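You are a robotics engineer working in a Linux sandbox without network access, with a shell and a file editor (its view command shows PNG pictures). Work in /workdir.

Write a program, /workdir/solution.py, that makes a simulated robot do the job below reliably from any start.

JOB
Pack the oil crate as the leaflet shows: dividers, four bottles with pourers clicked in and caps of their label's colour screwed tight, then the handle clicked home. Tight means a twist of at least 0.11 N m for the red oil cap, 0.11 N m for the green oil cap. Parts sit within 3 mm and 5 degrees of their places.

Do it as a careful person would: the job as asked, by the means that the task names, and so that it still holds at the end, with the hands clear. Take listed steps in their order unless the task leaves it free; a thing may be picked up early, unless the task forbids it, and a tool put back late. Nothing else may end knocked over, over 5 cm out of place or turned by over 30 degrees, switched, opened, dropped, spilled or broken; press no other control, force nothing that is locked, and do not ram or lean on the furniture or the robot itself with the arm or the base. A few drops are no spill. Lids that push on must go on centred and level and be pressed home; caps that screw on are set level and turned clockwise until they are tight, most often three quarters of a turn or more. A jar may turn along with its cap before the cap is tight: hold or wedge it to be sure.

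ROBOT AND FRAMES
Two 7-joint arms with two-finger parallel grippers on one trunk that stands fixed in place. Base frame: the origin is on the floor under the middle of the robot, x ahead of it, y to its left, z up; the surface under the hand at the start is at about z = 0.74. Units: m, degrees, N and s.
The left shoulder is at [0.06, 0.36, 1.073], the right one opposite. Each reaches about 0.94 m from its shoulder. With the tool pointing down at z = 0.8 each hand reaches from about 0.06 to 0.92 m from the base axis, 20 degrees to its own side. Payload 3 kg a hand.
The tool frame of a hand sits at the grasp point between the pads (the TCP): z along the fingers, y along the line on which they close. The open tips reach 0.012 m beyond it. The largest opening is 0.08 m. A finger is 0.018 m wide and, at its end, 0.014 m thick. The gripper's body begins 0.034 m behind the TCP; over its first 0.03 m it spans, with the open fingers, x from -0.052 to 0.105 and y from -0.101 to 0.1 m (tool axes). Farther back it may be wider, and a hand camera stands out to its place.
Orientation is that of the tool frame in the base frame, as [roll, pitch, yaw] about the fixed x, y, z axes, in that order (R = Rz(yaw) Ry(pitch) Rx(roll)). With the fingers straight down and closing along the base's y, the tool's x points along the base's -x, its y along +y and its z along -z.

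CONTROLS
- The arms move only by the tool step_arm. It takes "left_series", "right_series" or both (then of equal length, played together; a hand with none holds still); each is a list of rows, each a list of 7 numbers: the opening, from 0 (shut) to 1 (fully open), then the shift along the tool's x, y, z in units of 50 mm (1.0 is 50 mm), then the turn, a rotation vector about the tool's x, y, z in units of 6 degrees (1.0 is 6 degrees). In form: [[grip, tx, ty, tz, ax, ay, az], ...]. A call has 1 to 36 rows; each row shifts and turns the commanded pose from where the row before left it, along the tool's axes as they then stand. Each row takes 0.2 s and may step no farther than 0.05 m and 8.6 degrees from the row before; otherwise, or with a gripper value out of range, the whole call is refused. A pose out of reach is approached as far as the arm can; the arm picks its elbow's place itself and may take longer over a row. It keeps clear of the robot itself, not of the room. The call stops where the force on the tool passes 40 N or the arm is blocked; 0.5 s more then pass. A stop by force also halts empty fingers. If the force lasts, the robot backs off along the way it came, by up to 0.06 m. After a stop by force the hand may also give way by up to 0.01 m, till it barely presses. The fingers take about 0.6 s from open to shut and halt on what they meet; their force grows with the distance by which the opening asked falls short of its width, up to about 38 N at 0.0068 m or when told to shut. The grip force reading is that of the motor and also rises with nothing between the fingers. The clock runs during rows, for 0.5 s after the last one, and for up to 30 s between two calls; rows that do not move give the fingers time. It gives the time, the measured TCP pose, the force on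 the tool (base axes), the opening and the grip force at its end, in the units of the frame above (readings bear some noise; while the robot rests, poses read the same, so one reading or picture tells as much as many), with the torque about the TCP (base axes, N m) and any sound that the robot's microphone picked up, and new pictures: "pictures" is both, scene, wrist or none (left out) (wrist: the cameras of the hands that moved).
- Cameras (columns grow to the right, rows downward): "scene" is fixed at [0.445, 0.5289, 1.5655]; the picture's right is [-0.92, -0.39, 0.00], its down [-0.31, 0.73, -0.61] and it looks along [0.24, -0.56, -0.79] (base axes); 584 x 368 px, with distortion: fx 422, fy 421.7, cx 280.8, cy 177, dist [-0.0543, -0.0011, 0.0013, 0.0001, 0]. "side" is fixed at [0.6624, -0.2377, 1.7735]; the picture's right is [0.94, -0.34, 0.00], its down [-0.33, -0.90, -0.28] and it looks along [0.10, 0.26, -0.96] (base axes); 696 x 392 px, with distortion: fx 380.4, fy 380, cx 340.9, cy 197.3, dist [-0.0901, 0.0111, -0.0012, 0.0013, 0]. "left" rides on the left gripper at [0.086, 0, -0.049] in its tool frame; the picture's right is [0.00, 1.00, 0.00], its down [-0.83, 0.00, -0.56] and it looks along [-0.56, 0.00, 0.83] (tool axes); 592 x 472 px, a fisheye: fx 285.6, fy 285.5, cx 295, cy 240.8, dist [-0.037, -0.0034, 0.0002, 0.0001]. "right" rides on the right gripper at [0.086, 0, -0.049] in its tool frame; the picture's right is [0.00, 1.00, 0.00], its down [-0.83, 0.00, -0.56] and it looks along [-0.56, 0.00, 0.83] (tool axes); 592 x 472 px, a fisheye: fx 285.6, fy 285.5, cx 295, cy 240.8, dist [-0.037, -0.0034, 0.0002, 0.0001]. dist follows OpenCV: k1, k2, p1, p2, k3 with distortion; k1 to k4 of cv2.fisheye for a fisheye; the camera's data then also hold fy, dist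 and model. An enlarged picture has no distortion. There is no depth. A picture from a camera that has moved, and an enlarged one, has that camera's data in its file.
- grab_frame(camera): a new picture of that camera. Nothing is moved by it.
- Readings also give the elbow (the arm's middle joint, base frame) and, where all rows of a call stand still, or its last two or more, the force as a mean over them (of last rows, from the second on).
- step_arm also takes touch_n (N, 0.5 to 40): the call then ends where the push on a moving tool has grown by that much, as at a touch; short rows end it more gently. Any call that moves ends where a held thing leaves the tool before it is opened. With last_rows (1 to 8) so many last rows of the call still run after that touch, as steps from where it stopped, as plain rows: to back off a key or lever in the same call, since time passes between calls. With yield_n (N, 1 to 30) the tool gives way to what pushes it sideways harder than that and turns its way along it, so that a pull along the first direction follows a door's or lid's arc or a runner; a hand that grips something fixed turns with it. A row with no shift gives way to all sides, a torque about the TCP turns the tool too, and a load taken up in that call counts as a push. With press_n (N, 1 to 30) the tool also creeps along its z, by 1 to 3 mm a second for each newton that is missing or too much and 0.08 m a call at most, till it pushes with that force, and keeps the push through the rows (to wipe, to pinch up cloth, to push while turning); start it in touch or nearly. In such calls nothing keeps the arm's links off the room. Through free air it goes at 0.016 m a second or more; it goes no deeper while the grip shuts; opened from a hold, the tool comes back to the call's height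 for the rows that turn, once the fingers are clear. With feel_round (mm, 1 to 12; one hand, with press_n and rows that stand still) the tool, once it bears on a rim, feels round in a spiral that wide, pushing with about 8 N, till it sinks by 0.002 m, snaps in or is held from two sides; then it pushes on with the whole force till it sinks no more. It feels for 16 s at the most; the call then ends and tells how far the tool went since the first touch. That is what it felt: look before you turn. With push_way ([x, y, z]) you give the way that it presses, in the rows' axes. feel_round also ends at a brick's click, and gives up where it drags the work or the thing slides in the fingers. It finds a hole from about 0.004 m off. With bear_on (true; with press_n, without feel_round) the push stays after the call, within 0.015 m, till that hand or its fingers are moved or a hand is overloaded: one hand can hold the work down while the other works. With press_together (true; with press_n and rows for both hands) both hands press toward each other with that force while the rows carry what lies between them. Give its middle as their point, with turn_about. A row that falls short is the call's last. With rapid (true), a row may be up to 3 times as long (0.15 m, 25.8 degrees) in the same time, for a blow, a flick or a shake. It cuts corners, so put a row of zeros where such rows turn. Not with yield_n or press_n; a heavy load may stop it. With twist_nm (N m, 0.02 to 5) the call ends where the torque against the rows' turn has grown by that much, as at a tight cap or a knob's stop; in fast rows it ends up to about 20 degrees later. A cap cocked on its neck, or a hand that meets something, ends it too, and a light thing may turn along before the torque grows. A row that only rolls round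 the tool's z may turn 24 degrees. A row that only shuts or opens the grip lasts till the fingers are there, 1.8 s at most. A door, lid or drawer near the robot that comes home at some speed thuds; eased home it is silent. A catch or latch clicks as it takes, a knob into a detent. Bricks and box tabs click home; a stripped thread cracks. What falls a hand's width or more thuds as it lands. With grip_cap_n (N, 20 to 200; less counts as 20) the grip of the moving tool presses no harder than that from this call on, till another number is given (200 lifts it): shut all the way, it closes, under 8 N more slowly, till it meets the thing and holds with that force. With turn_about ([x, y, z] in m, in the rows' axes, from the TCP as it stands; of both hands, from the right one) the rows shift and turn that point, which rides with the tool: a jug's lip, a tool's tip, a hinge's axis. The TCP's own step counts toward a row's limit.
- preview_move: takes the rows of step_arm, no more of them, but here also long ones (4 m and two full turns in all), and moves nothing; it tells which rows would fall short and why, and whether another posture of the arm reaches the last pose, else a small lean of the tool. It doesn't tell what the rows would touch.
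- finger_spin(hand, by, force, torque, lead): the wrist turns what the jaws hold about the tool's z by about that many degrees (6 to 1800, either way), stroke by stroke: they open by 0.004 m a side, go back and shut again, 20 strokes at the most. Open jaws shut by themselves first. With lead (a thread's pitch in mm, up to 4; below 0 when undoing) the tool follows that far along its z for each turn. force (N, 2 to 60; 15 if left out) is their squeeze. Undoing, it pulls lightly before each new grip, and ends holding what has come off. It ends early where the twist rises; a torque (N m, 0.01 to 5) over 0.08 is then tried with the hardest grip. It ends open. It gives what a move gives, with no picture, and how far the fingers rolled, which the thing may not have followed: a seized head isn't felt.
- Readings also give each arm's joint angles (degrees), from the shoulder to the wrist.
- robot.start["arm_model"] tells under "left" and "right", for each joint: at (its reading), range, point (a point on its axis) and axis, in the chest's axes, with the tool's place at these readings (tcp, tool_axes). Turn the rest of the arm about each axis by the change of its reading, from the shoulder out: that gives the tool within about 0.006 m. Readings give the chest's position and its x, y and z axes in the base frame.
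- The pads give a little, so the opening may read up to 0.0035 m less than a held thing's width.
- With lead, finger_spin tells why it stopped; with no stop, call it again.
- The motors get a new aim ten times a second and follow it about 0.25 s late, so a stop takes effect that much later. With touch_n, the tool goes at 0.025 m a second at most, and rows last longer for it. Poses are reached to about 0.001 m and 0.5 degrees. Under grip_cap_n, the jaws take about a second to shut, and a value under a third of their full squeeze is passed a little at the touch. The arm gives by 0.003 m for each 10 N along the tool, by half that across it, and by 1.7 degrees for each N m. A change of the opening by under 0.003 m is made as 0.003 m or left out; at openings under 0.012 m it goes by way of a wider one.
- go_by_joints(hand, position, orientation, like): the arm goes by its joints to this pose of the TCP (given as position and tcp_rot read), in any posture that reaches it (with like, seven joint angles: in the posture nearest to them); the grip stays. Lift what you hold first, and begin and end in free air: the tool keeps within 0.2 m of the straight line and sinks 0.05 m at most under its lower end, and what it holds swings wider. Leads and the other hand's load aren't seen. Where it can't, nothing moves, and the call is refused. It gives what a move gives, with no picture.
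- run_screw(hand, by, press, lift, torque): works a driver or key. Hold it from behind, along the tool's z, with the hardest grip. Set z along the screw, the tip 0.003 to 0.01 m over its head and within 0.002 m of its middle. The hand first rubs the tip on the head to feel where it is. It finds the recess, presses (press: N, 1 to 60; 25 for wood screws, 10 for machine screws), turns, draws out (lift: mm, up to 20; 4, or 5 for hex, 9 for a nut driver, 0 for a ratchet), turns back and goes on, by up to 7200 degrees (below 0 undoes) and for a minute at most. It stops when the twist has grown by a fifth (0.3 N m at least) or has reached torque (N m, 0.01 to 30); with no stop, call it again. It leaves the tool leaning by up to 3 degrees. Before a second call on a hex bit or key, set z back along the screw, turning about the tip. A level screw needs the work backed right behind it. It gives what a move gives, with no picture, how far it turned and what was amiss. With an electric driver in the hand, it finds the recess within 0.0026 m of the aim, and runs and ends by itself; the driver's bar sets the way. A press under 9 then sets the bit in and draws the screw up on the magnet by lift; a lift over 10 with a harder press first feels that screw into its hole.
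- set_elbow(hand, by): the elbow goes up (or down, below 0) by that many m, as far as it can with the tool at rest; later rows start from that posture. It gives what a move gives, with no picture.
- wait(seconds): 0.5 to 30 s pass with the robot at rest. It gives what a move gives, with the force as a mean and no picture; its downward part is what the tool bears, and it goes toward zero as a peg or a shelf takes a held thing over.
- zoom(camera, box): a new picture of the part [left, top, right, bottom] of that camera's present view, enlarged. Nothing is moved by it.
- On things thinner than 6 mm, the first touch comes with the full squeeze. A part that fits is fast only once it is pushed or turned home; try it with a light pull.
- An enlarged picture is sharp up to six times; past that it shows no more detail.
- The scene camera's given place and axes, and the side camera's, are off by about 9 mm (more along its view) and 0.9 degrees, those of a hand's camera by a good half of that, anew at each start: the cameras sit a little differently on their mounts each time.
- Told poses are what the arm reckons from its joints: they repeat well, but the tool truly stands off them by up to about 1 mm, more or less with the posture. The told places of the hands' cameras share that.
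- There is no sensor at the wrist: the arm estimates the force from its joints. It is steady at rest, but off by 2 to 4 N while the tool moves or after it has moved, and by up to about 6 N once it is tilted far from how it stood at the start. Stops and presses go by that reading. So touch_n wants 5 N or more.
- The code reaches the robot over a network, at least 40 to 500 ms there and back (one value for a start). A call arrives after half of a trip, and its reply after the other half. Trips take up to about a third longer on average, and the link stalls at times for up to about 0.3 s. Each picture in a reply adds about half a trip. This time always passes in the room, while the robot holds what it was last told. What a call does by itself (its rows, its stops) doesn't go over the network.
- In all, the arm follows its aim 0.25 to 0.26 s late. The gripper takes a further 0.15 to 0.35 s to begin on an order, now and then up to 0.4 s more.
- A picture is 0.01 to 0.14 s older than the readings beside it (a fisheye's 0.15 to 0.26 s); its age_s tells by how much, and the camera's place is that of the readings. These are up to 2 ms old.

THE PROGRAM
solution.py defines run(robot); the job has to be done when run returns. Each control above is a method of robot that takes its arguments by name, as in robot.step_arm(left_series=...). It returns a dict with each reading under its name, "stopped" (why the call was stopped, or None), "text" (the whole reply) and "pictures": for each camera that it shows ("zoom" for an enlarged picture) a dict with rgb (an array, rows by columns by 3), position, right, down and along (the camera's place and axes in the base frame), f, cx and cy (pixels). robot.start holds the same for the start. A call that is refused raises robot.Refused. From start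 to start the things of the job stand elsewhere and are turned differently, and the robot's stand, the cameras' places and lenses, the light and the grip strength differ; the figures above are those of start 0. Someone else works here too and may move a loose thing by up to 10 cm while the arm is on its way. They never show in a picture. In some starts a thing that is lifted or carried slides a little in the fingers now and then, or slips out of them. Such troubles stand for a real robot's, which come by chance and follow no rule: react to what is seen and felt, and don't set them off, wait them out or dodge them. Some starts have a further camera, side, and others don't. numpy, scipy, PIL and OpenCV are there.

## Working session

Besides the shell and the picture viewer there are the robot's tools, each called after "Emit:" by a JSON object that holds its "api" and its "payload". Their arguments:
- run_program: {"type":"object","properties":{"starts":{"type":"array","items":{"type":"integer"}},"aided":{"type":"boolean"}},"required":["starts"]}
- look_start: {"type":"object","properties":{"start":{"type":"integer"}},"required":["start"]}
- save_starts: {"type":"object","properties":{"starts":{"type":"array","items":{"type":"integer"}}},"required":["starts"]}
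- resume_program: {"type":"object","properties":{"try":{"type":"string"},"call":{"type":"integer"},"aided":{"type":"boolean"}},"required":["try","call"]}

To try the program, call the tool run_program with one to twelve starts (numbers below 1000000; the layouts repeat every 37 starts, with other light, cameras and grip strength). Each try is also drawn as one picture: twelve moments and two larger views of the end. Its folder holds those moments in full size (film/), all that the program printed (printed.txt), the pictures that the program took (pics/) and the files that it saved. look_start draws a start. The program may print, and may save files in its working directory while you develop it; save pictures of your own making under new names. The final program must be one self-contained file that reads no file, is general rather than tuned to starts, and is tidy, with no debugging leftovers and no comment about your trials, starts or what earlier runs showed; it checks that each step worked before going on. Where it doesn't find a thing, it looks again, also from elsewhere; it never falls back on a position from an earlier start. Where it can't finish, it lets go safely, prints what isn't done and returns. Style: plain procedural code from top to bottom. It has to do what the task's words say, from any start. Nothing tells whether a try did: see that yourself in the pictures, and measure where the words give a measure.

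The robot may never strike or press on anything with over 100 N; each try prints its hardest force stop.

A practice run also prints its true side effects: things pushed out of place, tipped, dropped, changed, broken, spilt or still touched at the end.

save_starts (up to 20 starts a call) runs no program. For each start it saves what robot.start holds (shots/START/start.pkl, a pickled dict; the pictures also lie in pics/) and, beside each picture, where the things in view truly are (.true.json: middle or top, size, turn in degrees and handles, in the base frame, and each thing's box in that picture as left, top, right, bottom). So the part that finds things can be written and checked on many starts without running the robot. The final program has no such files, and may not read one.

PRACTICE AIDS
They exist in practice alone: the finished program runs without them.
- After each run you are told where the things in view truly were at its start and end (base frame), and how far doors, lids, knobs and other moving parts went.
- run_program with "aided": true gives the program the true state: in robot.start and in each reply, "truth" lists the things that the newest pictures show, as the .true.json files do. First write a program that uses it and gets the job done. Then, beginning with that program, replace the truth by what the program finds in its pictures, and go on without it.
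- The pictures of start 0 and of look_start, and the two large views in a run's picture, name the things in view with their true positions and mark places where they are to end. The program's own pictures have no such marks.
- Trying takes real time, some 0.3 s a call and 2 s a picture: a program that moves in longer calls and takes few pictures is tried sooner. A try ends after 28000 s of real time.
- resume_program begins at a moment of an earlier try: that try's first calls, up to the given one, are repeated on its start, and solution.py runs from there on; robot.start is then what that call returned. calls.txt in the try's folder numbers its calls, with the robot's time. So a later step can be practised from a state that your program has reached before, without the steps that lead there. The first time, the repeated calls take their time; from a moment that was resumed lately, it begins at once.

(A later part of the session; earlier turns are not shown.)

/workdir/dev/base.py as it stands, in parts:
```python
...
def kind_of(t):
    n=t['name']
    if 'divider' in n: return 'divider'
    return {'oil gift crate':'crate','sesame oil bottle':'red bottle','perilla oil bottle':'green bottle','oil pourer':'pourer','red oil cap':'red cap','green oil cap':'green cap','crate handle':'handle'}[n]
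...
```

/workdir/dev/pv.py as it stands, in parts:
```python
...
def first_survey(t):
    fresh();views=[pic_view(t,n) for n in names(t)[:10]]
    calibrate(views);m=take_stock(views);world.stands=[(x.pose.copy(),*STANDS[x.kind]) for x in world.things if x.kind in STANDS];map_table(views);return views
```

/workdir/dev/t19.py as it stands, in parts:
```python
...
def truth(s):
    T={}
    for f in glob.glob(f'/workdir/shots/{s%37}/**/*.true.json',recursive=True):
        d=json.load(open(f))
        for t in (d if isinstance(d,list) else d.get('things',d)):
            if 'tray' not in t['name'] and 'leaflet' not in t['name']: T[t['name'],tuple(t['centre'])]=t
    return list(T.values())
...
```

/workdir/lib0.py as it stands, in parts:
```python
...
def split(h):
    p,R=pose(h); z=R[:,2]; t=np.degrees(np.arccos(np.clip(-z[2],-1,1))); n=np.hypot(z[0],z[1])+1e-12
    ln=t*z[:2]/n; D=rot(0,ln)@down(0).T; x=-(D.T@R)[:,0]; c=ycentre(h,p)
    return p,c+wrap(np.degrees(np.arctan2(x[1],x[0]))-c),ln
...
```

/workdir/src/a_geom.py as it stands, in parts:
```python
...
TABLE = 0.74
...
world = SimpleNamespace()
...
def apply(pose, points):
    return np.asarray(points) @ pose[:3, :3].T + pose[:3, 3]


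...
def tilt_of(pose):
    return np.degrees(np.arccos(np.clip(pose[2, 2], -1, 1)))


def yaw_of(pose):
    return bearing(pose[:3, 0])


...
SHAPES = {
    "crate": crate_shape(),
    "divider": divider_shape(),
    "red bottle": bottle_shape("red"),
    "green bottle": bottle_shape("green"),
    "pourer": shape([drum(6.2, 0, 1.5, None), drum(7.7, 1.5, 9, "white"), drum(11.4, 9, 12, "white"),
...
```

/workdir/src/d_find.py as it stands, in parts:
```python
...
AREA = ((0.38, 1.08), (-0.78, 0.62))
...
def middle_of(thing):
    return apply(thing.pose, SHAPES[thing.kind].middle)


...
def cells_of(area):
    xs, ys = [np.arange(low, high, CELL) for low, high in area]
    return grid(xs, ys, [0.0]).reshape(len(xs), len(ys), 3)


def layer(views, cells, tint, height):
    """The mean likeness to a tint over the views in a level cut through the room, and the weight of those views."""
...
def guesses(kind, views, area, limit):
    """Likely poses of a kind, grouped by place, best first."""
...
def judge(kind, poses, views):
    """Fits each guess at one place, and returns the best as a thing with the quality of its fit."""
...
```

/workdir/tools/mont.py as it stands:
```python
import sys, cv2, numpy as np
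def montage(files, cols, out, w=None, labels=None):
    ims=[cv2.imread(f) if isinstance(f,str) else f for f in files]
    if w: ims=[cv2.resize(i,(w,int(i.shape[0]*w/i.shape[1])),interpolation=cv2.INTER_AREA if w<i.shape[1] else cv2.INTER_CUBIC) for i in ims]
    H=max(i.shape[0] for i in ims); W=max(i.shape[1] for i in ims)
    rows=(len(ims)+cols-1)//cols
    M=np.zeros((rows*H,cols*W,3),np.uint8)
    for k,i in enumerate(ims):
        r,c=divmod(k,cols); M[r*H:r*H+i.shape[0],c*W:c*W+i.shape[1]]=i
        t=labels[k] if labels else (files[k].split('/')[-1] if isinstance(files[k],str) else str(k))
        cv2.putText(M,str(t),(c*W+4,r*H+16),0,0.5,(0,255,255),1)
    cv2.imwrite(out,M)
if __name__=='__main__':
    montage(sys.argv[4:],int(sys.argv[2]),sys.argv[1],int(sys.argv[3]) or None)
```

```bash
cd /workdir && cat src/i_job.py
```

```text
# ---------------------------------------------------------------- taking and putting

def take(plan):
    hand, thing = plan.hand, plan.thing
    make_way_for(hand)
    world.failed_picks.append((hand, plan.pick))
    world.opening[hand] = min(plan.width + GRIP_PLAY[family(thing)], FULL_OPENING)
    back = 0.04 * (UP - plan.pick[:3, 2]) / 2
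    views = [look(hand, *route(hand, shifted(plan.pick, back)))]
    if is_round(thing):
        views = [enlarge(views[0], cloud_of(thing))]
    if not locate(thing, views, 0.008, 6, 0.0003):
        raise Trouble(f"the {thing.kind} isn't where it was")
    pick = thing.pose @ plan.hold @ plan.lean
    move(hand, shifted(pick, 0.7 * back))
    if feel(hand, -0.7 * back, 8):
        raise Trouble(f"the hand met something on its way to the {thing.kind}")
    set_opening(hand, 0)
    if not -0.003 < width_of(hand) - plan.width < 0.0025:
        raise Trouble(f"the fingers didn't close well on the {thing.kind}")
    world.failed_picks.pop()
    thing.holder, thing.grip, thing.origin, world.held_width[hand] = hand, inverse(plan.hold), thing.pose, plan.width


def let_go(hand, thing, pose):
    """Opens the fingers around a thing that now rests at this pose, and draws back."""
    thing.holder = None
    relocate(thing, pose)
    set_opening(hand, world.held_width[hand] + RELEASE_PLAY)
    move(hand, shifted(world.aim[hand], 0.045 * (UP - world.aim[hand][:3, 2]) / 2), stride=0.02)


def set_down(plan):
    """Carries the held thing to a free place and stands it there, or as nearly as the hand can."""
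    hand, thing = plan.hand, plan.thing
    lift(hand, 0.025)
    view = look(hand, *route(hand, shifted(plan.put, 0.012 * UP)))
    if family(thing) in GRIP_RANGES and not is_toppled_at(thing.origin) and measure_grip(thing, [view, enlarge(view, cloud_of(thing))]):
        move(hand, shifted(plan.target @ inverse(thing.grip), 0.008 * UP))
    if is_toppled_at(thing.origin):
        lowest = min(cloud_of(thing)[:, 2].min(), apply(tool_of(hand), HAND_CORNERS)[:, 2].min() - 0.001)
        feel(hand, (level_at(plan.target[:3, 3]) + 0.0005 - lowest) * UP, 6)
        let_go(hand, thing, thing.pose)
        inspect(thing)
        return
    feel(hand, -0.02 * UP, 6)
    let_go(hand, thing, plan.target)
    if not locate(thing, [look(hand)], 0.008, 8, 0.0003):
        raise Trouble(f"the {thing.kind} doesn't stand where it was put")


def is_toppled_at(pose):
    return tilt_of(pose) > 20


def park(thing, needed, depth=0):
    """Stands a loose thing somewhere clear of the points that are needed for other work; tells whether anything was moved."""
    model = SHAPES[thing.kind]
    radius = np.linalg.norm(model.cloud[:, :2], axis=1).max() + 0.02 * is_toppled(thing)
    spots = thing.pose[:3, 3] + grid(span(0.5, 0.01), span(0.5, 0.01), [0])
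    spots = spots[room_at(spots) > radius + 0.005]

    def distance_to(points):
        return cKDTree(points[:, :2]).query(spots[:, :2])[0] - radius

    others = distance_to(np.vstack([cloud_of(other) for other in world.things if other is not thing]))
    wanted = distance_to(np.vstack([cloud_of(other) for other in world.things if family(other) in ("crate", "divider", "handle")]))
    cost = 3 * np.linalg.norm(spots - thing.pose[:3, 3], axis=1) + ramp(others, 0.04, 0.01) + ramp(wanted, 0.11, 0.04)
    if is_toppled(thing):
        cost += 3 * ramp(others, 0.1, 0.01) + ramp(room_at(spots), 0.06, 0.03)
    cost[(others < 0.01) | (distance_to(needed[needed[:, 2] < TRAY + model.high[2] + 0.01]) < 0.018)] = np.inf
    options = all_pick_options(thing)[:4]
    if options and all(option.blockers for option in options) and depth < 2:
        hand = apply(options[0].pick, hand_points(options[0].width + GRIP_PLAY[family(thing)], 0.008))
        return any(park(other, np.vstack([needed, hand]), depth + 1) for other in options[0].blockers)
    for spot in [spots[k] for k in np.argsort(cost)[:400:8] if cost[k] < np.inf]:
        plan = plan_move([option for option in options if not option.blockers], turned_alike(upright(*spot[:2], level_at(spot)), 20))
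        if plan and not plan.blockers and can_reach(plan.hand, *route(plan.hand, plan.pick), shifted(plan.put, 0.1 * UP), plan.put):
            take(plan)
            set_down(plan)
            return True
    return False


def clear_way(plan, needed=np.zeros((0, 3))):
    """Parks one of the things that stand in the way of a plan."""
    hand = hand_points(plan.width + GRIP_PLAY[family(plan.thing)], 0.008)
    needed = np.vstack([needed, apply(plan.pick, hand), apply(plan.put, hand)])
    if not any(park(thing, needed) for thing in sorted(plan.blockers, key=lambda thing: -SHAPES[thing.kind].high[2])):
        raise Trouble(f"no room can be made for the {plan.thing.kind}")


# ---------------------------------------------------------------- getting ready

LONGEST_DRAW = 0.045


def stand_up_toppled():
    """Does one step toward standing up what lies; tells whether one was needed."""
    toppled = [thing for thing in world.things if is_toppled(thing)]
    if toppled and not any(park(thing, np.array([[0.0, 0.0, 0.0]])) for thing in toppled):
        raise Trouble(f"no way is found to stand up the {toppled[0].kind}")
    return bool(toppled)


def draw_tray_closer():
    """If the far divider is out of reach, draws its tray a little closer by the near one; tells whether a step was done."""
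    dividers = sorted((thing for thing in world.things if thing.kind == "divider" and not thing.seat), key=lambda thing: thing.pose[0, 3])
    if len(dividers) < 2 or world.tray_drawn:
        return False
    near, far = dividers
    toward = heading(180 + wrap(yaw_of(near.pose) + 90, 180))
    picks = [far.pose @ way.hold @ way.lean for way in holds(far) if way.cost < 2.3]
    way = next((way for way in np.arange(0, LONGEST_DRAW, 0.002) for pick in picks
                if spare_reach("left", shifted(pick, way * toward)) > 0.006), LONGEST_DRAW)
    if way < 0.003:
        return False
    way = min(way + 0.01, LONGEST_DRAW)
    plan = plan_move(all_pick_options(near), [shifted(near.pose, way * toward)], [far])
    if not plan:
        return False
    tray = min(world.trays, key=lambda tray: apart(tray, near.pose))
    swept = apply(shifted(tray, way * toward), grid(*[span(half, 0.005) for half in TRAY_HALF + 0.01], [0]))
    swept = swept[off_tray(swept) > 0]
    plan.blockers |= {thing for thing in world.things if can_park(thing) and off_tray(middle_of(thing)) > 0
                      and cKDTree(swept[:, :2]).query(cloud_of(thing)[:, :2])[0].min() < 0.004}
    if plan.blockers:
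        clear_way(plan, swept)
        return True
    take(plan)
    world.tray_drawn = True
    world.stands = [(shifted(pose, way * toward) if apart(pose, near.pose) < 0.1 else pose, *size) for pose, *size in world.stands]
    move(plan.hand, plan.put, stride=0.002)
    let_go(plan.hand, near, plan.target)
    for thing in world.things:
        if thing is not near and (abs(apply(inverse(tray), middle_of(thing))[:2]) < TRAY_HALF).all():
            thing.pose = shifted(thing.pose, way * toward)
    look_over_table()
    return True


def farther_shoulder(places):
    return np.max([np.linalg.norm(places[..., :2] - SHOULDER[hand][:2], axis=-1) for hand in HANDS], axis=0)


def bring_crate_closer():
    """Does one step toward standing the crate where both hands reach all of it; tells whether one was needed."""
    crate = world.crate
    now = farther_shoulder(crate.pose[:3, 3])
    if now < 0.75 or any(seat.part and seat.kind != "divider" for seat in world.seats):
        return False
    footprint = grid(span(0.06, 0.01), span(0.06, 0.01), [0])
    footprint = np.vstack([footprint, grid([-0.071, 0.071], span(0.015, 0.015), [0])])
    places = crate.pose[:3, 3] + grid(span(0.25, 0.01), span(0.25, 0.01), [0])
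    places = places[(room_at(places) > 0.06) & (off_tray(places) > 0) & (farther_shoulder(places) < now - 0.015)]
    loose = [thing for thing in world.things if thing is not crate and not thing.seat]
    choices = []
    for place in places:
        for turn in span(45, 15):
            target = upright(*place[:2], TABLE, yaw_of(crate.pose) + turn)
            room = room_at(apply(target, footprint)).min()
            if room > 0.005:
                local = apply(inverse(target), [middle_of(thing) for thing in loose])
                gaps = (abs(local[:, :2]) - (0.07, 0.06)).max(1) - [SHAPES[thing.kind].high[1] * 1.2 for thing in loose]
                cost = 120 * max(0, farther_shoulder(place) - 0.73) + abs(turn) / 60 + ramp(room, 0.02, 0.005)
                cost += 2 * apart(target, crate.pose) + (2 * (gaps < 0.01) + ramp(gaps, 0.035, 0.01)).sum()
                choices.append((cost, target, {thing for thing, gap in zip(loose, gaps) if gap < 0.01}))
    options = all_pick_options(crate)
    for cost, target, in_the_way in sorted(choices, key=lambda choice: choice[0])[:20]:
        plan = plan_move(options, [target], in_the_way)
        if plan and all(map(can_park, in_the_way)) and cost < 120 * (now - 0.73):
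            plan.blockers |= in_the_way
            if plan.blockers:
                clear_way(plan, apply(target, footprint))
            else:
                take(plan)
                set_down(plan)
            return True
    return False


# ---------------------------------------------------------------- packing

# For each family: how far above its seat it begins to go in, from how much higher the seat is looked at,
# how far above the seat it may come to rest before it is made fast, and the step for feeling around.
ENTRY = {"divider": 0.058, "bottle": 0.058, "pourer": 0.008, "cap": 0.0145, "handle": 0.024}
LOOK_FROM = {"divider": 0.012, "bottle": 0.015, "pourer": 0.022, "cap": 0.036, "handle": 0.015}
RESTS_WITHIN = {"divider": 0.003, "bottle": 0.004, "pourer": 0.005, "cap": 0.0115, "handle": 0.007}
FEELING_STEP = {"divider": 0.0005, "bottle": 0.001, "pourer": 0.001, "cap": 0.001, "handle": 0.001}
FEELING_ROUND = [(0, 0), (0, 0), (1, 0), (-1, 0), (0, 1), (0, -1), (2, 0), (-2, 0)]
ATTEMPTS = {"divider": 2, "bottle": 4, "pourer": 6, "cap": 8, "handle": 4}

# In N m: well above the 0.11 that counts as tight.
CAP_TWIST = 0.28


def make_seats():
    """Where each part belongs, in the order of the leaflet: in the crate's axes, or in those of the part below."""
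    def seat(kind, pose, stage, below=None):
        return SimpleNamespace(kind=kind, pose=pose, stage=stage, below=below, part=None, done=False)

    seats = [seat("divider", upright(0, 0, 0.008), 0), seat("divider", upright(0, 0, 0.064, 90) @ frame(turn=(180, 0, 0)), 1)]
    for x in (-0.02725, 0.02725):
        for y, colour in ((-0.02725, "green"), (0.02725, "red")):
            bottle = seat(colour + " bottle", upright(x, y, 0.008), 2)
            pourer = seat("pourer", upright(0, 0, 0.12), 3, bottle)
            seats += [bottle, pourer, seat(colour + " cap", upright(0, 0, -0.004), 4, pourer)]
    return sorted(seats + [seat("handle", upright(0, 0, 0.036), 5)], key=lambda seat: seat.stage)


def plan_packing(seats):
    """The cheapest way to fill one of the seats, or to go on with a part that is in its seat but not yet fast."""
    plans = []
    for thing in world.things:
        fitting = [seat for seat in seats if seat.kind == thing.kind and (seat.part is thing or not (seat.part or thing.seat))]
        for hand in HANDS if fitting else ():
            options = pick_options(hand, thing)
            for seat in fitting:
                beneath = [parent_of(seat), parent_of(seat.below)] if seat.below else []
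                plan = plan_move(options, turned_alike(seat_pose(seat), 15 if is_round(thing) else 180), beneath)
                if plan:
                    plan.seat, plan.turn = seat, inverse(seat_pose(seat)) @ plan.target
                    plans.append(plan)
    return min(plans, key=lambda plan: plan.cost + 0.5 * (plan.hand not in world.busy), default=None)


def aim_of(plan):
    """The tool pose that brings the held part to its seat, as both were last measured."""
    return seat_pose(plan.seat) @ plan.turn @ inverse(plan.thing.grip)


def check_crate(view):
    if not locate(world.crate, [view], 0.006, 4, 0.001):
        raise Trouble("the crate isn't where it was")


def measure_both(plan, view):
    """Measures the held part and its seat in the same pictures, so that the camera's errors cancel."""
    thing, parent = plan.thing, parent_of(plan.seat)
    check_crate(view)
    if family(thing) not in GRIP_RANGES:
        return
    views = [view, enlarge(view, np.vstack([cloud_of(thing), cloud_in(plan.seat)]))]
    if not measure_grip(thing, views):
        raise Trouble(f"the {thing.kind} can't be made out in the fingers")
    if parent is not world.crate:
        relocate(parent, shifted(parent.pose, seat_pose(parent.seat)[:3, 3] - parent.pose[:3, 3]))
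        locate(parent, views, 0.0025, 2, 0.0001)


def height_over(hand, goal):
    return tool_of(hand)[2, 3] - goal[2, 3]


def nudge_down(hand, goal, height):
    """Pushes lightly toward a height over the goal, and wiggles if that is resisted; tells whether the tool got there."""
    move_to = shifted(goal, height * UP)
    play({hand: rows_through(hand, [move_to], 0.003)})
    if is_held_up(hand):
        wiggle(hand)
    return not is_held_up(hand)


def push_down(hand, goal, rests_within):
    """Feels down toward the goal, with a wiggle where the part sticks; tells whether it got there."""
    for _ in range(6):
        feel(hand, -(height_over(hand, goal) + 0.008) * UP, 6)
        if height_over(hand, goal) < rests_within:
            return True
        if not nudge_down(hand, goal, height_over(hand, goal) - 0.003):
            break
    return False


def ease_in(hand, goal, entry, rests_within):
    """Lowers the held part into a narrow place; tells whether it went all the way."""
    if family(held_by(hand)) == "cap":
        feel(hand, -(height_over(hand, goal) + 0.002) * UP, 6)
        return height_over(hand, goal) < rests_within
    if feel(hand, (entry + 0.004 - height_over(hand, goal)) * UP, 8):
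        return False
    return (all(nudge_down(hand, goal, max(entry - depth, rests_within)) for depth in (0.003, 0.006))
            and push_down(hand, goal, rests_within))


def lower_into_seat(plan):
    hand, kind = plan.hand, family(plan.thing)
    over = (ENTRY[kind] + LOOK_FROM[kind]) * UP
    packed = np.vstack([cloud_of(thing) for thing in world.things if thing.seat or thing is world.crate])
    lift(hand, 0.025)
    clear = shifted(aim_of(plan), (packed[:, 2].max() + 0.03 - cloud_in(plan.seat)[:, 2].min()) * UP)
    check_crate(look(hand, *route(hand, within_reach(hand, clear))))
    for aside in FEELING_STEP[kind] * np.array(FEELING_ROUND[:ATTEMPTS[kind]]):
        measure_both(plan, look(hand, *route_down(hand, shifted(aim_of(plan), over))))
        goal = aim_of(plan) @ frame((*aside, 0))
        move(hand, shifted(goal, over))
        if ease_in(hand, goal, ENTRY[kind], RESTS_WITHIN[kind]):
            return
        move(hand, shifted(goal, over), stride=0.02)
    raise Trouble(f"the {plan.thing.kind} won't go in")


def click_home(hand):
    """Presses the held part into its seat; tells whether it was heard to click."""
    return any("snap" in play({hand: still(hand, 10)}, press_n=30)["text"] for _ in range(2))


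def twists_hard(hand, turn):
    """Turns the gripped cap slowly, bearing down on it so that the crate stays put; tells whether the twist rose."""
    reply = play({hand: still(hand, 3) + turning(hand, 3, turn // 3)}, press_n=20, twist_nm=CAP_TWIST)
    return "torque" in (reply["stopped"] or "")


def screw_tight(hand):
    """Runs the held cap down its three turns of thread; tells whether it was found tight twice at one angle.

    The bottle turns along till it wedges in its cell, so it is turned back toward the middle of that play.
    """
    x, y, _ = world.aim[hand][:3, 3]
    play({hand: turning(hand, 7, 4)}, press_n=5)
    held_by(hand).holder = None
    call("finger_spin", hand=hand, by=930, torque=CAP_TWIST, lead=3)
    for _ in range(5):
        place = vec(x, y, tool_of(hand)[2, 3])
        set_opening(hand, GRIP_WIDTH["cap"] + RELEASE_PLAY)
        move(hand, tool_pose(place, middle_yaw(hand, place) + 50))
        set_opening(hand, 0)
        if twists_hard(hand, 99):
            play({hand: turning(hand, -1.5, 2)})
            if twists_hard(hand, 12):
                play({hand: turning(hand, -1.5, 2)})
                return True
    return False


def is_home(hand, seat):
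    """Looks at a part that was just let go; tells whether it sits right in its seat."""
    view = look(hand)
    views = [view, enlarge(view, cloud_of(seat.part))]
    if family(seat.part) == "cap":
        about_cap = frame(tool_of(hand)[:3, 3])
        relocate(world.crate, fit_pose(world.crate, [view], (0.003, 0.003, 0, 0, 0, 24), (0.003, 0.003, 0.0005, 0, 0, 4), about_cap)[0])
    if not (locate(world.crate, [view], 0.006, 4, 0.001) and locate(seat.part, views, 0.004, 4, 0.003)):
        raise Trouble(f"the {seat.kind} isn't seen in its place")
    miss = middle_of(seat.part) - apply(seat_pose(seat), SHAPES[seat.kind].middle)
    if np.linalg.norm(miss[:2]) > 0.005 or miss[2] > 0.003:
        return False
    relocate(seat.part, shifted(seat.part.pose, -miss[2] * UP))
    return True


def pack(plan):
    hand, thing, seat = plan.hand, plan.thing, plan.seat
    again = seat.part is thing
    take(plan)
    if not again:
        lower_into_seat(plan)
        thing.seat, seat.part = seat, thing
    if family(thing) == "cap":
        fast = tilt_of(tool_of(hand)) > 178.5 and screw_tight(hand)
    elif family(thing) in ("pourer", "handle"):
        fast = click_home(hand) or again
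    else:
        fast = not again or push_down(hand, aim_of(plan), RESTS_WITHIN[family(thing)])
    height = 0 if fast else max(0, height_over(hand, aim_of(plan)))
    let_go(hand, thing, shifted(seat_pose(seat) @ plan.turn, height * UP))
    seat.done = is_home(hand, seat) and fast
    if again and not seat.done:
        raise Trouble(f"the {thing.kind} isn't fast in its place")


def work_on(seats):
    """Does the next thing that brings one of these seats closer to being done."""
    if stand_up_toppled() or draw_tray_closer() or bring_crate_closer():
        return
    plan = plan_packing([seat for seat in seats if seat.part] or seats)
    if not plan:
        raise Trouble(f"no way is found to pack a {seats[0].kind}")
    if plan.blockers:
        clear_way(plan)
    else:
        pack(plan)


def put_back(thing):
    """Returns a held thing to where it was taken."""
    hand, goal = thing.holder, thing.origin @ inverse(thing.grip)
    entry = STANDS[thing.kind][1] - 0.005 if thing.kind in STANDS else 0.002
    move(hand, *route(hand, shifted(goal, (entry + 0.03) * UP)))
    ease_in(hand, goal, entry, 0.002)
    let_go(hand, thing, thing.origin)


def free_hands():
    for hand in HANDS:
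        if held_by(hand):
            put_back(held_by(hand))
        elif world.opening[hand] == 0:
            set_opening(hand, width_of(hand) + RELEASE_PLAY)


def begin(robot):
    world.robot, world.reading = robot, dict(robot.start)
    world.aim = {hand: tool_of(hand) for hand in HANDS}
    world.mount = {hand: NOMINAL_MOUNT for hand in HANDS}
    world.wood = {hand: np.zeros(3, np.float32) for hand in HANDS}
    world.opening = {hand: FULL_OPENING for hand in HANDS}
    world.held_width, world.busy = {}, set()
    world.things, world.trays, world.stands, world.crate = [], [], [], None
    world.tray_drawn, world.failed_picks = False, []
    world.seats = make_seats()


def run(robot):
    begin(robot)
    must_look, troubles = True, 0
    while open_seats() and troubles < 8:
        try:
            if must_look:
                free_hands()
                look_over_table()
            must_look = False
            work_on(open_seats())
        except Trouble as trouble:
            print(f"Trouble: {trouble}.")
            must_look, troubles = True, troubles + 1
    free_hands()
    for hand in HANDS:
        move(hand, *route(hand, tool_pose(HOME[hand], 0)))
    undone = [seat.kind for seat in world.seats if not seat.done]
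    print("Not done: " + ", ".join(undone) + "." if undone else "The crate is packed.")
```

```bash
cd /workdir && cat dev/hook.py; cat dev/t19.py; cat dev/pv.py; cat tools/sm.py
```

```text
# ======== dev hook ========
import pickle,copy,time,traceback,base64
np.set_printoptions(linewidth=220,suppress=True,precision=2)
DEV=SimpleNamespace(n=0,truth={},fits=[],stop=globals().get('STOP_STAGE',9),last=None,t0=time.process_time(),aided=False,events=[])
KINDS={'oil gift crate':'crate','slotted divider':'divider','sesame oil bottle':'red bottle','perilla oil bottle':'green bottle','oil pourer':'pourer','red oil cap':'red cap','green oil cap':'green cap','crate handle':'handle'}
def log(*a):
    with open('log.txt','a') as f: print('%d %.0fs'%(DEV.n,world.reading.get('clock',0)),*a,file=f)
def extra(r): return [l[:110] for l in r['text'].split('\n') if not l.startswith(('clock','left_','right_','chest','left joints','right joints','left ','right ','stops so far'))]
def nearest_truth(kind,p):
    c=[t for t in (DEV.last or []) if KINDS.get(t['name'])==kind]
    return min(c,key=lambda t:np.linalg.norm(t['centre']-p)) if c else None
def err(thing):
    t=nearest_truth(thing.kind,middle_of(thing))
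    if not t: return ''
    return 'err %s yaw %.1f tilt %.1f/%s'%(((middle_of(thing)-t['centre'])*1e3).round(1),0 if is_round(thing) else wrap(yaw_of(thing.pose)-t['yaw'],180),tilt_of(thing.pose),t['tilt'])
class Spy:
    def __init__(s,r): s.r=r;s.start=r.start;s.Refused=r.Refused
    def __getattr__(s,name):
        def f(**k):
            r=getattr(s.r,name)(**k);DEV.n+=1
            if r.get('pictures'):
                for c,p in r['pictures'].items(): p['ref']=(int(p['rgb'][::7,::7].astype(int).sum()),c)
                if 'truth' in r and name!='zoom': DEV.last=r['truth']
            DEV.text=r.get('text','')
            if name!='preview_move':
                h='left' if 'left_series' in k or k.get('hand')=='left' else 'right'
                e=extra(r);o={a:b for a,b in k.items() if 'series' not in a and a not in('pictures','camera','box')}
                if (e or o) and h+'_position' in r: world.reading['clock']=r['clock'];log('   ',h[0],name if name!='step_arm' else '',o,r[h+'_position'],r[h+'_tcp_rot'],'F',r[h+'_wrist_force'],'w',r[h+'_gripper_width'],*(['T',r[h+'_torque']] if 'twist_nm' in k or name=='finger_spin' else []),[x.replace('the force on the tool changed by as much as was asked','TOUCH').split('; the commanded')[0] for x in e])
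            return r
        return f
_make_view=make_view
def make_view(hand,picture,place,width):
    v=_make_view(hand,picture,place,width);v.ref=(picture.get('ref'),hand,list(place),width);return v
def snapshot(): return copy.deepcopy({k:(v if k!='things' else v) for k,v in vars(world).items() if k not in('robot','reading')})
def plain(o,memo):
    if id(o) in memo: return memo[id(o)]
    if isinstance(o,(Thing,SimpleNamespace)):
        n=memo[id(o)]=SimpleNamespace();n.__dict__.update({k:plain(v,memo) for k,v in vars(o).items()});n.is_thing=isinstance(o,Thing);return n
    if isinstance(o,list): return [plain(x,memo) for x in o]
    if isinstance(o,dict): return {k:plain(v,memo) for k,v in o.items()}
    return o.copy() if isinstance(o,(np.ndarray,set)) else o
def unplain(o,memo):
    if id(o) in memo: return memo[id(o)]
    if isinstance(o,SimpleNamespace):
        n=memo[id(o)]=Thing(None,None) if o.is_thing else SimpleNamespace();n.__dict__.update({k:unplain(v,memo) for k,v in vars(o).items() if k!='is_thing'});return n
    if isinstance(o,list): return [unplain(x,memo) for x in o]
    if isinstance(o,dict): return {k:unplain(v,memo) for k,v in o.items()}
    return o
def state(light=False): return plain({k:v for k,v in vars(world).items() if k not in(('robot','reading','room','fixtures') if light else ('robot','reading'))},{})
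_fit_pose=fit_pose
def fit_pose(thing,views,ranges,spreads,pivot=None):
    r=_fit_pose(thing,views,ranges,spreads,pivot);DEV.q=r[1:]
    if thing in world.things and len(views)<=2:
        with open('fits.pkl','ab') as f: pickle.dump(dict(n=DEV.n,world=state(True),i=world.things.index(thing),views=[v.ref for v in views],args=(ranges,spreads,pivot),result=r,truth=DEV.last),f)
    return r
_locate=locate
def locate(thing,views,*a,**k):
    p=thing.pose.copy();DEV.q=(0,0);ok=_locate(thing,views,*a,**k)
    if len(views)<=2 or not ok: log('  locate',thing.kind,ok,'q %.2f n %d'%DEV.q,'moved',((thing.pose[:3,3]-p[:3,3])*1e3).round(1),err(thing))
    return ok
_measure_grip=measure_grip
def measure_grip(thing,views):
    g=thing.grip.copy();ok=_measure_grip(thing,views);c=thing.grip@inverse(g)
    log('  grip',thing.kind,ok,'q %.2f n %d'%DEV.q,'change',(c[:3,3]*1e3).round(1),turn_of(c).round(1),err(thing));return ok
_take=take
def take(plan):
    y,l=angles_of(plan.hand,plan.pick);y2,l2=angles_of(plan.hand,plan.put)
    log('TAKE',plan.hand,plan.thing.kind,plan.pick[:3,3].round(3).tolist(),'yaw %.0f lean %.0f'%(y,np.linalg.norm(l)),'->',getattr(plan,'seat',None) and 'seat' or 'table',plan.put[:3,3].round(3).tolist(),'yaw %.0f lean %.0f cost %.1f'%(y2,np.linalg.norm(l2),plan.cost))
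    _take(plan);log('  width',width_of(plan.hand))
_ease=ease_in
def ease_in(hand,goal,entry,within):
    DEV.w=[];ok=_ease(hand,goal,entry,within);log('  EASE',held_by(hand).kind,ok,'h %.1f'%(height_over(hand,goal)*1e3),'wiggles',DEV.w);return ok
_home=is_home
def is_home(hand,seat):
    ok=_home(hand,seat);c=nearest_truth('crate',middle_of(world.crate));log('  HOME',seat.kind,ok,((middle_of(seat.part)-apply(seat_pose(seat),SHAPES[seat.kind].middle))*1e3).round(1),c and (c['centre'][:2],c['yaw']));return ok
_wiggle=wiggle
def wiggle(hand):
    z=tool_of(hand)[2,3];_wiggle(hand);DEV.w.append('%.4f>%.1f'%(z,(z-tool_of(hand)[2,3])*1e3))
_inspect=inspect
def inspect(thing):
    _inspect(thing);t=world.things[-1];log('INSPECT',t.kind,middle_of(t).round(3).tolist(),'q %.2f'%DEV.q[0],err(t))
_can=can_reach
def can_reach(hand,*g):
    r=_can(hand,*g)
    if not r: log('  cannot reach',DEV.text[:200])
    return r
_stock=take_stock
def take_stock(views):
    m=_stock(views);log('STOCK missing',m,[(t.kind,middle_of(t).round(3).tolist(),round(tilt_of(t.pose))) for t in world.things if not t.seat and (5<tilt_of(t.pose)<175 or abs(cloud_of(t)[:,2].min()-level_at(middle_of(t)))>.002)]);return m
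_Tinit=Trouble.__init__
def _ti(s,m): _Tinit(s,m);log('TROUBLE',m)
Trouble.__init__=_ti
class Stop(BaseException): pass
_work_on=work_on
def work_on(seats):
    pickle.dump(state(),open('state%04d.pkl'%DEV.n,'wb'));log('STATE stage',seats[0].stage,'cpu %.0f'%(time.process_time()-DEV.t0))
    if seats[0].stage>=DEV.stop: raise Stop()
    _work_on(seats)
_begin=begin
def begin(robot):
    _begin(robot)
    if globals().get('RESUME'):
        DEV.n=RESUME[0];vars(world).update(unplain(pickle.loads(base64.b64decode(RESUME[1])),{}))
        world.failed_picks=getattr(world,'failed_picks',[])
        for x in world.seats: x.done=getattr(x,'done',bool(x.part))
        real=look_over_table;g=globals()
        def once(): g['look_over_table']=real
        if not globals().get('RELOOK'): g['look_over_table']=once
def verdict(robot):
    T={}
    for c in ('scene','side','left','right'):
        try: r=robot.grab_frame(camera=c)
        except Exception: continue
        for t in r.get('truth',[]): T[t['name'],tuple(t['centre'])]=t
    T=list(T.values());C=[t for t in T if t['name']=='oil gift crate']
    if not C: return
    back=inverse(upright(*C[0]['centre'][:2],.74,C[0]['yaw']));out=[]
    Z={'divider':36,'bottle':72,'pourer':138.5,'cap':139,'handle':116}
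    for t in T:
        k=KINDS.get(t['name'],t['name']);f=k.split()[-1]
        if f not in Z: continue
        p=apply(back,t['centre'])*1e3;e=np.r_[abs(p[:2])-(27.25 if f in('bottle','pourer','cap') else 0),p[2]-Z[f]]
        y=0 if f in('cap','pourer') else wrap(t['yaw']-C[0]['yaw'],90 if f=='divider' else 180)
        if abs(e).max()>2.4 or abs(y)>3.5 or 2.5<t['tilt']<177.5: out.append('%s %s y%.0f t%s'%(k,e.round(0),y,t['tilt']) if abs(e).max()<25 else k+' OUT')
    log('VERDICT',len(T),out);print('VERDICT',len(T),out if len(out)<5 else len(out))
_run=run
def run(robot):
    robot=Spy(robot);DEV.last=robot.start.get('truth')
    try: _run(robot)
    except Stop: pass
    except Exception: log(traceback.format_exc());print(traceback.format_exc()[-600:])
    if 'truth' in robot.start: verdict(robot)
_call=call
DEV.seen={}
def call(control,**k):
    r=_call(control,**k)
    if 'truth' in r and r.get('pictures') and control!='zoom':
        for t in world.things:
            x=nearest_truth(t.kind,middle_of(t))
            if x and not t.seat and 0.012<np.linalg.norm(x['centre']-middle_of(t))<.13 and DEV.seen.get(id(t))!=tuple(x['centre']) and (t.holder or not any(np.linalg.norm(x['centre']-middle_of(o))<.008 for o in world.things)):
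                DEV.seen[id(t)]=tuple(x['centre']);log('TRUTH',t.kind,t.holder,'off by',((x['centre']-middle_of(t))*1e3).round(),'tilt',x['tilt'])
    return r
"""offline first survey of tries against the saved truth"""
from pv import *
def truth(s):
    T={}
    for f in glob.glob(f'/workdir/shots/{s%37}/**/*.true.json',recursive=True):
        d=json.load(open(f))
        for t in (d if isinstance(d,list) else d.get('things',d)):
            if 'tray' not in t['name'] and 'leaflet' not in t['name']: T[t['name'],tuple(t['centre'])]=t
    return list(T.values())
if __name__=='__main__':
  for tr in sys.argv[1:]:
    t0=time.time();first_survey(tr);T=truth(int(tr.split('start')[1]));out=[]
    for t in world.things:
        c=min([x for x in T if kind_of(x)==t.kind],key=lambda x:np.linalg.norm(x['centre']-middle_of(t)));e=(middle_of(t)-c['centre'])*1e3
        if abs(e).max()>2.5 or abs(tilt_of(t.pose)-c['tilt'])>4: out.append('%s %s t%.0f/%.0f'%(t.kind,e.round(1),tilt_of(t.pose),c['tilt']))
    print(tr,'%.0fs'%(time.time()-t0),'missing',[k for k in COUNTS if missing_count(k)],out,flush=True)
"""views from the pictures of a try, and a fresh offline survey"""
from fv import *
def pic_view(t,name,hand=None,width=.08):
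    b=f'/workdir/runs/{t}/pics/{name}';p=json.load(open(b+'.json'));p['rgb']=cv2.imread(b+'.png')[...,::-1].copy()
    axes=np.column_stack([p['right'],p['down'],p['along']]);R=axes@NOMINAL_MOUNT[:3,:3].T
    return make_view(hand or name.split('_')[1],p,np.array(p['position'])-R@NOMINAL_MOUNT[:3,3],width)
def fresh():
    begin(SimpleNamespace(start={h+k:v for h in HANDS for k,v in (('_position',HOME[h]),('_tcp_rot',[180,0,180]),('_gripper_width',.08))}))
def names(t): return sorted(f.split('/')[-1][:-4] for f in glob.glob(f'/workdir/runs/{t}/pics/*.png') if not f.split('/')[-1].startswith('000'))
def first_survey(t):
    fresh();views=[pic_view(t,n) for n in names(t)[:10]]
    calibrate(views);m=take_stock(views);world.stands=[(x.pose.copy(),*STANDS[x.kind]) for x in world.things if x.kind in STANDS];map_table(views);return views
"""sm.py RUN: one-glance summary of the tries of a run"""
import sys,glob,re
for d in sorted(glob.glob('/workdir/runs/%s_*'%sys.argv[1])):
    try: L=open(d+'/log.txt').read().split('\n')
    except OSError: continue
    out=[]
    for l in L:
        m=re.match(r'(\d+) (\d+)s\s+(.*)',l)
        if not m:
            if 'Error' in l: out.append(l[:150])
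            continue
        n,t,x=m.groups()
        if x.startswith(('TROUBLE','VERDICT','cannot','TRUTH')): out.append(n+' '+x[:150])
        elif x.startswith('EASE') and ('False' in x or not x.endswith('[]')): out.append(n+' '+x[:70])
        elif x.startswith('HOME') and 'False' in x: out.append(n+' '+x[:60])
        elif x.startswith('STOCK') and not x.startswith('STOCK missing [] []'): out.append(n+' '+x[:130])
        elif x.startswith('INSPECT'): out.append(n+' '+x[:100])
        elif x.startswith('grip'):
            c=re.search(r'change \[(.*?)\] \[(.*?)\]',x);a,b=[[abs(float(v)) for v in g.split()] for g in c.groups()]
            if max(a)>3.5 or max(b)>3: out.append(n+' '+x[:120])
        elif 'heard' in x and 'snap' not in x: out.append(n+' '+x[x.index('heard')-1:][:60])
    print(d.split('/')[-1],t+'s:',' | '.join(re.sub(r'\s+',' ',o) for o in out))
```

```bash
cd /workdir/dev && cat fv.py; ls ../runs; python t19.py 029_start5 029_start16 029_start6
```

```text
"""replay of logged fits: load(try) -> records; setup(rec) -> thing, views"""
from base import *
import json,base
def load(t):
    R=[]
    with open(f'/workdir/runs/{t}/fits.pkl','rb') as f:
        while True:
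            try: R.append(pickle.load(f));R[-1]['try']=t
            except EOFError: return R
def unplain(o,memo):
    if id(o) in memo: return memo[id(o)]
    if isinstance(o,SimpleNamespace):
        n=memo[id(o)]=Thing(None,None) if o.is_thing else SimpleNamespace();n.__dict__.update({k:unplain(v,memo) for k,v in vars(o).items() if k!='is_thing'});return n
    if isinstance(o,list): return [unplain(x,memo) for x in o]
    if isinstance(o,dict): return {k:unplain(v,memo) for k,v in o.items()}
    return o
INDEX={}
def picture(t,n,c):
    if (t,c) not in INDEX:
        INDEX[t,c]={int(cv2.imread(f)[::7,::7].astype(int).sum()):f[:-4] for f in glob.glob(f'/workdir/runs/{t}/pics/*_{c}.png')}
    b=INDEX[t,c].get(n) or f'/workdir/runs/{t}/pics/{n:03d}_{c}';p=json.load(open(b+'.json'));p['rgb']=cv2.imread(b+'.png')[...,::-1].copy();return p
def setup(r):
    vars(world).update(unplain(r['world'],{}));vs=[]
    for (n,c),h,place,w in r['views']:
        p=picture(r['try'],n,c);v=make_view(h,p,place,w);v.rgb=p['rgb'];vs.append(v)
    return world.things[r['i']],vs
def kind(r): return r['world']['things'][r['i']].kind
def held(r): return bool(r['world']['things'][r['i']].holder)
def apply_result(t,res):
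    if t.holder: t.grip=res[0]
    else: t.pose=res[0]
def show(recs,out='a',cols=4,size=460,refit=False):
    ims=[];lab=[]
    for r in recs:
        t,vs=setup(r);res=fit_pose(t,vs,*r['args']) if refit else r['result'];apply_result(t,res)
        ims.append(overlay(vs[-1],t,None,size));lab.append('%s %d %s q%.2f'%(r['try'][-7:],r['n'],t.kind,res[1]))
    montage(ims,cols,f'/workdir/view/{out}.png',None,lab)
if __name__=='__main__':
    recs=[]
    for a in sys.argv[1:]:
        t,ns=a.split(':');recs+=[r for r in load(t) if r['n'] in map(int,ns.split(','))]
    show(recs)
def load_state(t,n):
    vars(world).update(unplain(pickle.load(open(f'/workdir/runs/{t}/state{n:04d}.pkl','rb')),{}))
    world.reading={h+k:v for h in HANDS for k,v in (('_position',world.aim[h][:3,3]),('_tcp_rot',Rotation.from_matrix(world.aim[h][:3,:3]).as_euler('xyz',degrees=True)),('_gripper_width',world.opening[h]))}
003_start0
004_start0
005_start0
005_start5
006_start31
007_start31
008_start5
009_start20
010_start20
011_start20
012_start20
013_start20
014_start0
014_start1
014_start10
014_start11
014_start12
014_start2
014_start3
014_start4
014_start6
014_start7
014_start8
014_start9
015_start0
015_start1
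015_start12
015_start2
015_start3
015_start9
016_start0
017_start0
017_start20
017_start31
017_start4
018_start4
019_start4
020_start4
021_start4
022_start4
023_start4
024_start18
024_start20
024_start31
024_start4
025_start18
025_start20
025_start31
025_start4
026_start4
027_start4
028_start18
028_start31
028_start5
028_start6
029_start13
029_start14
029_start15
029_start16
029_start17
029_start18
029_start5
029_start6
030_start13
031_start13
032_start13
029_start5 56s missing ['pourer'] []
029_start16 52s missing ['pourer'] ['green cap [-0.5 -2.6  0. ] t0/0']
029_start6 39s missing [] ['divider [ 0.5 -0.4  0. ] t179/0', 'pourer [-1.2  1.9  1.4] t64/112']
```

```bash
cd /workdir/dev && cat base.py | head -60; cat > t20.py <<'EOF'
"""pourer candidates in the first survey"""
from t19 import *
for tr in sys.argv[1:]:
    views=first_survey(tr);T=[x for x in truth(int(tr.split('start')[1])) if kind_of(x)=='pourer']
    print(tr,'true',[np.round(x['centre'],3).tolist() for x in T])
    print('found',[middle_of(t).round(3).tolist() for t in world.things if t.kind=='pourer'])
    world.things=[t for t in world.things if t.kind!='pourer']
    for i,poses in enumerate(guesses('pourer',views,AREA,25)):
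        th,q=judge('pourer',poses,views);p=apply(poses[0],SHAPES['pourer'].middle)
        d=min(np.linalg.norm(p[:2]-x['centre'][:2]) for x in T)
        print(i,p.round(3),len(poses),'q%.2f'%q,'d%.0f'%(d*1e3),th and round(tilt_of(th.pose)))
EOF
python t20.py 029_start5 029_start16
```

```text
import sys,pickle,time,glob
sys.path.insert(0,'/workdir/tools')
from mont import montage
for f in sorted(glob.glob('/workdir/src/[a-z]_*.py')): exec(compile(open(f).read(),f,'exec'))
np.set_printoptions(linewidth=200,suppress=True,precision=3)
SS=[0,1,2,3,4,6,7,8,9,10,11,12]
_mv=make_view
def make_view(h,p,*a):
    v=_mv(h,p,*a);v.rgb=p['rgb'];return v
def kind_of(t):
    n=t['name']
    if 'divider' in n: return 'divider'
    return {'oil gift crate':'crate','sesame oil bottle':'red bottle','perilla oil bottle':'green bottle','oil pourer':'pourer','red oil cap':'red cap','green oil cap':'green cap','crate handle':'handle'}[n]
def true_things(T):
    out={}
    for t in T:
        k=kind_of(t);out[k,tuple(t['centre'])]=SimpleNamespace(kind=k,pose=upright(*t['centre'][:2],t['foot_top_z'][0],t['yaw']),tilt=t['tilt'],packed=False,centre=np.array(t['centre']),state='loose',holder=None)
        if k=='divider' and t['tilt']>170: o=out[k,tuple(t['centre'])];o.pose=o.pose@resting(k,(180,0,0))
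    return list(out.values())
def survey_set(s):
    d=pickle.load(open(f'/workdir/runs/014_start{s}/survey.pkl','rb'))
    return [make_view(v[0],v[1],v[2],.08) for v in d['views']],true_things(d['truth'][-16:] if 0 else d['truth']),d
def bgr(v,g=.8): return (255*(v.rgb[...,::-1]/255.)**g).astype(np.uint8).copy()
def dots(im,uv,col=(255,0,255),r=14):
    for u in uv:
        if abs(u).max()<2000: cv2.circle(im,(int(u[0]*16),int(u[1]*16)),r,col,-1,cv2.LINE_AA,4)
    return im
def quick_setup(s,views):
    MS=pickle.load(open('/workdir/dev/ms.pkl','rb'));world.mount={};world.wood={}
    G=grid(np.arange(.58,.9,.01),np.arange(-.5,.45,.01),[.74])
    for h in HANDS:
        m=MS[s,h];M=frame(turn=np.degrees(m[3:]))@NOMINAL_MOUNT;M[:3,3]=NOMINAL_MOUNT[:3,3]+m[:3];world.mount[h]=M
        c=np.vstack([sample(v.image,project(v,G))[in_picture(v,project(v,G))&~behind_hand(v,G)] for v in views if v.hand==h]);k=(c[:,0]>4.65)&(c[:,2]>.12)&(c[:,2]<.5)&(c[:,1]>0)&(c[:,1]<.3);world.wood[h]=np.median(c[k],0)

def calib(views,T=None):
    world.mount={h:NOMINAL_MOUNT.copy() for h in HANDS};world.wood={h:np.zeros(3,np.float32) for h in HANDS};world.things=[];q=[]
    for h in HANDS:
        vs=[v for v in views if v.hand==h];q.append(calibrate_on_fingers(h,vs));measure_wood(h,vs)
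    return q
def overlay(v,t,size=None,out=300):
    pose=pose_in(t,v);e=outline(v,t,pose);rel=inverse(camera_of(v))@pose
    if len(e.points)<3: return np.zeros((out,out,3),np.uint8)
    off,w,n=nearest_edge(e,rel,1.5);uv=pixels(v,apply(rel,e.points));good=w*ramp(abs(off),2,1)
    c=(uv.min(0)+uv.max(0))/2;h=size or np.ptp(uv,axis=0).max()/2+12;k=out/2/h
    im=cv2.warpAffine(bgr(v),np.array([[k,0,out/2-k*c[0]],[0,k,out/2-k*c[1]]]),(out,out),flags=cv2.INTER_CUBIC);u=(uv-c)*k+out/2
    dots(im,u[good>.5],(255,255,0));dots(im,u[good<=.5],(255,0,255));return im
def full_calib(views):
    q=calib(views);c=[judge('crate',p,views) for p in guesses('crate',views,AREA,1)][0][0];world.crate=c;world.things=[c]
    for h in HANDS: calibrate_on_crate(h,[v for v in views if v.hand==h])
    c.pose,_=fit_resting(c,nearest_views(c,views,4),0,2)
029_start5 true [[0.562, 0.344, 0.756], [0.55, -0.253, 0.756], [0.447, 0.242, 0.751], [0.582, -0.184, 0.756]]
found [[0.446, 0.241, 0.752], [0.581, -0.184, 0.757], [0.562, 0.344, 0.757]]
0 [0.448 0.24  0.752] 3 q0.86 d2 0
1 [ 0.582 -0.184  0.757] 3 q0.87 d0 0
2 [0.562 0.344 0.757] 3 q0.91 d0 0
3 [ 0.812 -0.046  0.752] 3 q0.47 d268 112
4 [0.812 0.11  0.752] 3 q0.37 d342 64
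5 [0.812 0.176 0.752] 3 q0.44 d301 64
6 [0.814 0.252 0.752] 3 q0.43 d268 64
7 [0.816 0.342 0.752] 3 q0.40 d254 112
8 [0.812 0.11  0.752] 3 q0.38 d342 64
9 [0.812 0.056 0.752] 3 q0.42 d332 64
10 [0.81  0.17  0.752] 3 q0.44 d303 64
11 [0.814 0.31  0.752] 3 q0.43 d254 112
12 [ 0.812 -0.05   0.752] 3 q0.46 d266 112
13 [ 0.812 -0.046  0.752] 3 q0.46 d268 112
14 [0.812 0.07  0.752] 3 q0.41 d343 64
15 [0.81  0.118 0.752] 3 q0.38 d336 64
16 [ 0.548 -0.252  0.757] 3 q0.86 d2 0
17 [ 0.894 -0.064  0.752] 3 q0.42 d334 64
18 [0.812 0.176 0.752] 3 q0.42 d301 64
19 [ 0.974 -0.064  0.752] 3 q0.38 d410 64
20 [0.812 0.21  0.752] 3 q0.46 d284 64
21 [0.816 0.342 0.752] 3 q0.39 d254 112
22 [ 0.848 -0.07   0.752] 3 q0.34 d289 64
23 [0.812 0.21  0.752] 3 q0.45 d284 64
24 [0.814 0.25  0.752] 3 q0.43 d269 64
029_start16 true [[0.567, -0.012, 0.751], [0.65, -0.403, 0.756], [0.626, 0.146, 0.756], [0.624, -0.23, 0.751]]
found [[0.623, -0.232, 0.752], [0.567, -0.013, 0.752], [0.628, 0.146, 0.757]]
0 [ 0.624 -0.232  0.752] 3 q0.95 d2 0
1 [ 0.568 -0.012  0.752] 3 q0.90 d1 0
2 [0.626 0.144 0.757] 3 q0.90 d2 0
3 [ 0.914 -0.37   0.752] 3 q0.44 d266 64
4 [ 0.916 -0.152  0.752] 3 q0.42 d302 112
5 [ 0.914 -0.356  0.752] 3 q0.47 d268 64
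6 [ 0.916 -0.196  0.752] 3 q0.45 d294 64
7 [ 0.916 -0.26   0.752] 3 q0.49 d294 112
8 [ 0.92  -0.06   0.752] 3 q0.37 d341 0
9 [ 0.978 -0.69   0.752] 3 q0.44 d436 0
10 [0.926 0.03  0.752] 3 q0.44 d322 64
11 [ 0.92  -0.016  0.752] 3 q0.41 d336 0
12 [ 0.916 -0.152  0.752] 3 q0.43 d302 112
13 [ 0.908 -0.298  0.752] 3 q0.40 d279 0
14 [ 0.916 -0.156  0.752] 3 q0.39 d301 64
15 [ 0.65  -0.406  0.757] 3 q0.94 d3 0
16 [ 0.908 -0.318  0.752] 3 q0.39 d272 0
17 [ 0.92  -0.016  0.752] 3 q0.41 d336 0
18 [ 0.916 -0.196  0.752] 3 q0.42 d294 0
19 [ 0.92  -0.06   0.752] 3 q0.37 d341 0
20 [ 0.918 -0.136  0.752] 3 q0.54 d309 64
21 [ 0.92  -0.056  0.752] 3 q0.37 d343 0
22 [0.924 0.028 0.752] 3 q0.44 d321 64
23 [ 0.918 -0.212  0.752] 3 q0.31 d295 112
24 [0.926 0.03  0.752] 3 q0.44 d322 64
```

```bash
cd /workdir/dev && cat > t21.py <<'EOF'
from t19 import *
ims=[]
for tr in sys.argv[1:]:
    views=first_survey(tr);c=cells_of(AREA)
    L=layer(views,c,'white',TABLE+.0135)[0]
    ims.append(cv2.cvtColor((255*L.clip(0,1)).astype(np.uint8)[::-1,::-1],cv2.COLOR_GRAY2BGR));ims.append(cv2.resize(bgr(views[5]),(700,350)))
    print([ (t[:2,3],yaw_of(t)) for t in world.trays])
montage(ims,2,'/workdir/view/a.png',None,['']*4)
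EOF
python t21.py 029_start5 029_start16
```

```text
[(array([0.628, 0.282]), np.float64(0.0)), (array([ 0.626, -0.228]), np.float64(0.0))]
[(array([ 0.724, -0.378]), np.float64(0.0)), (array([0.716, 0.144]), np.float64(1.5000000000000002))]
```

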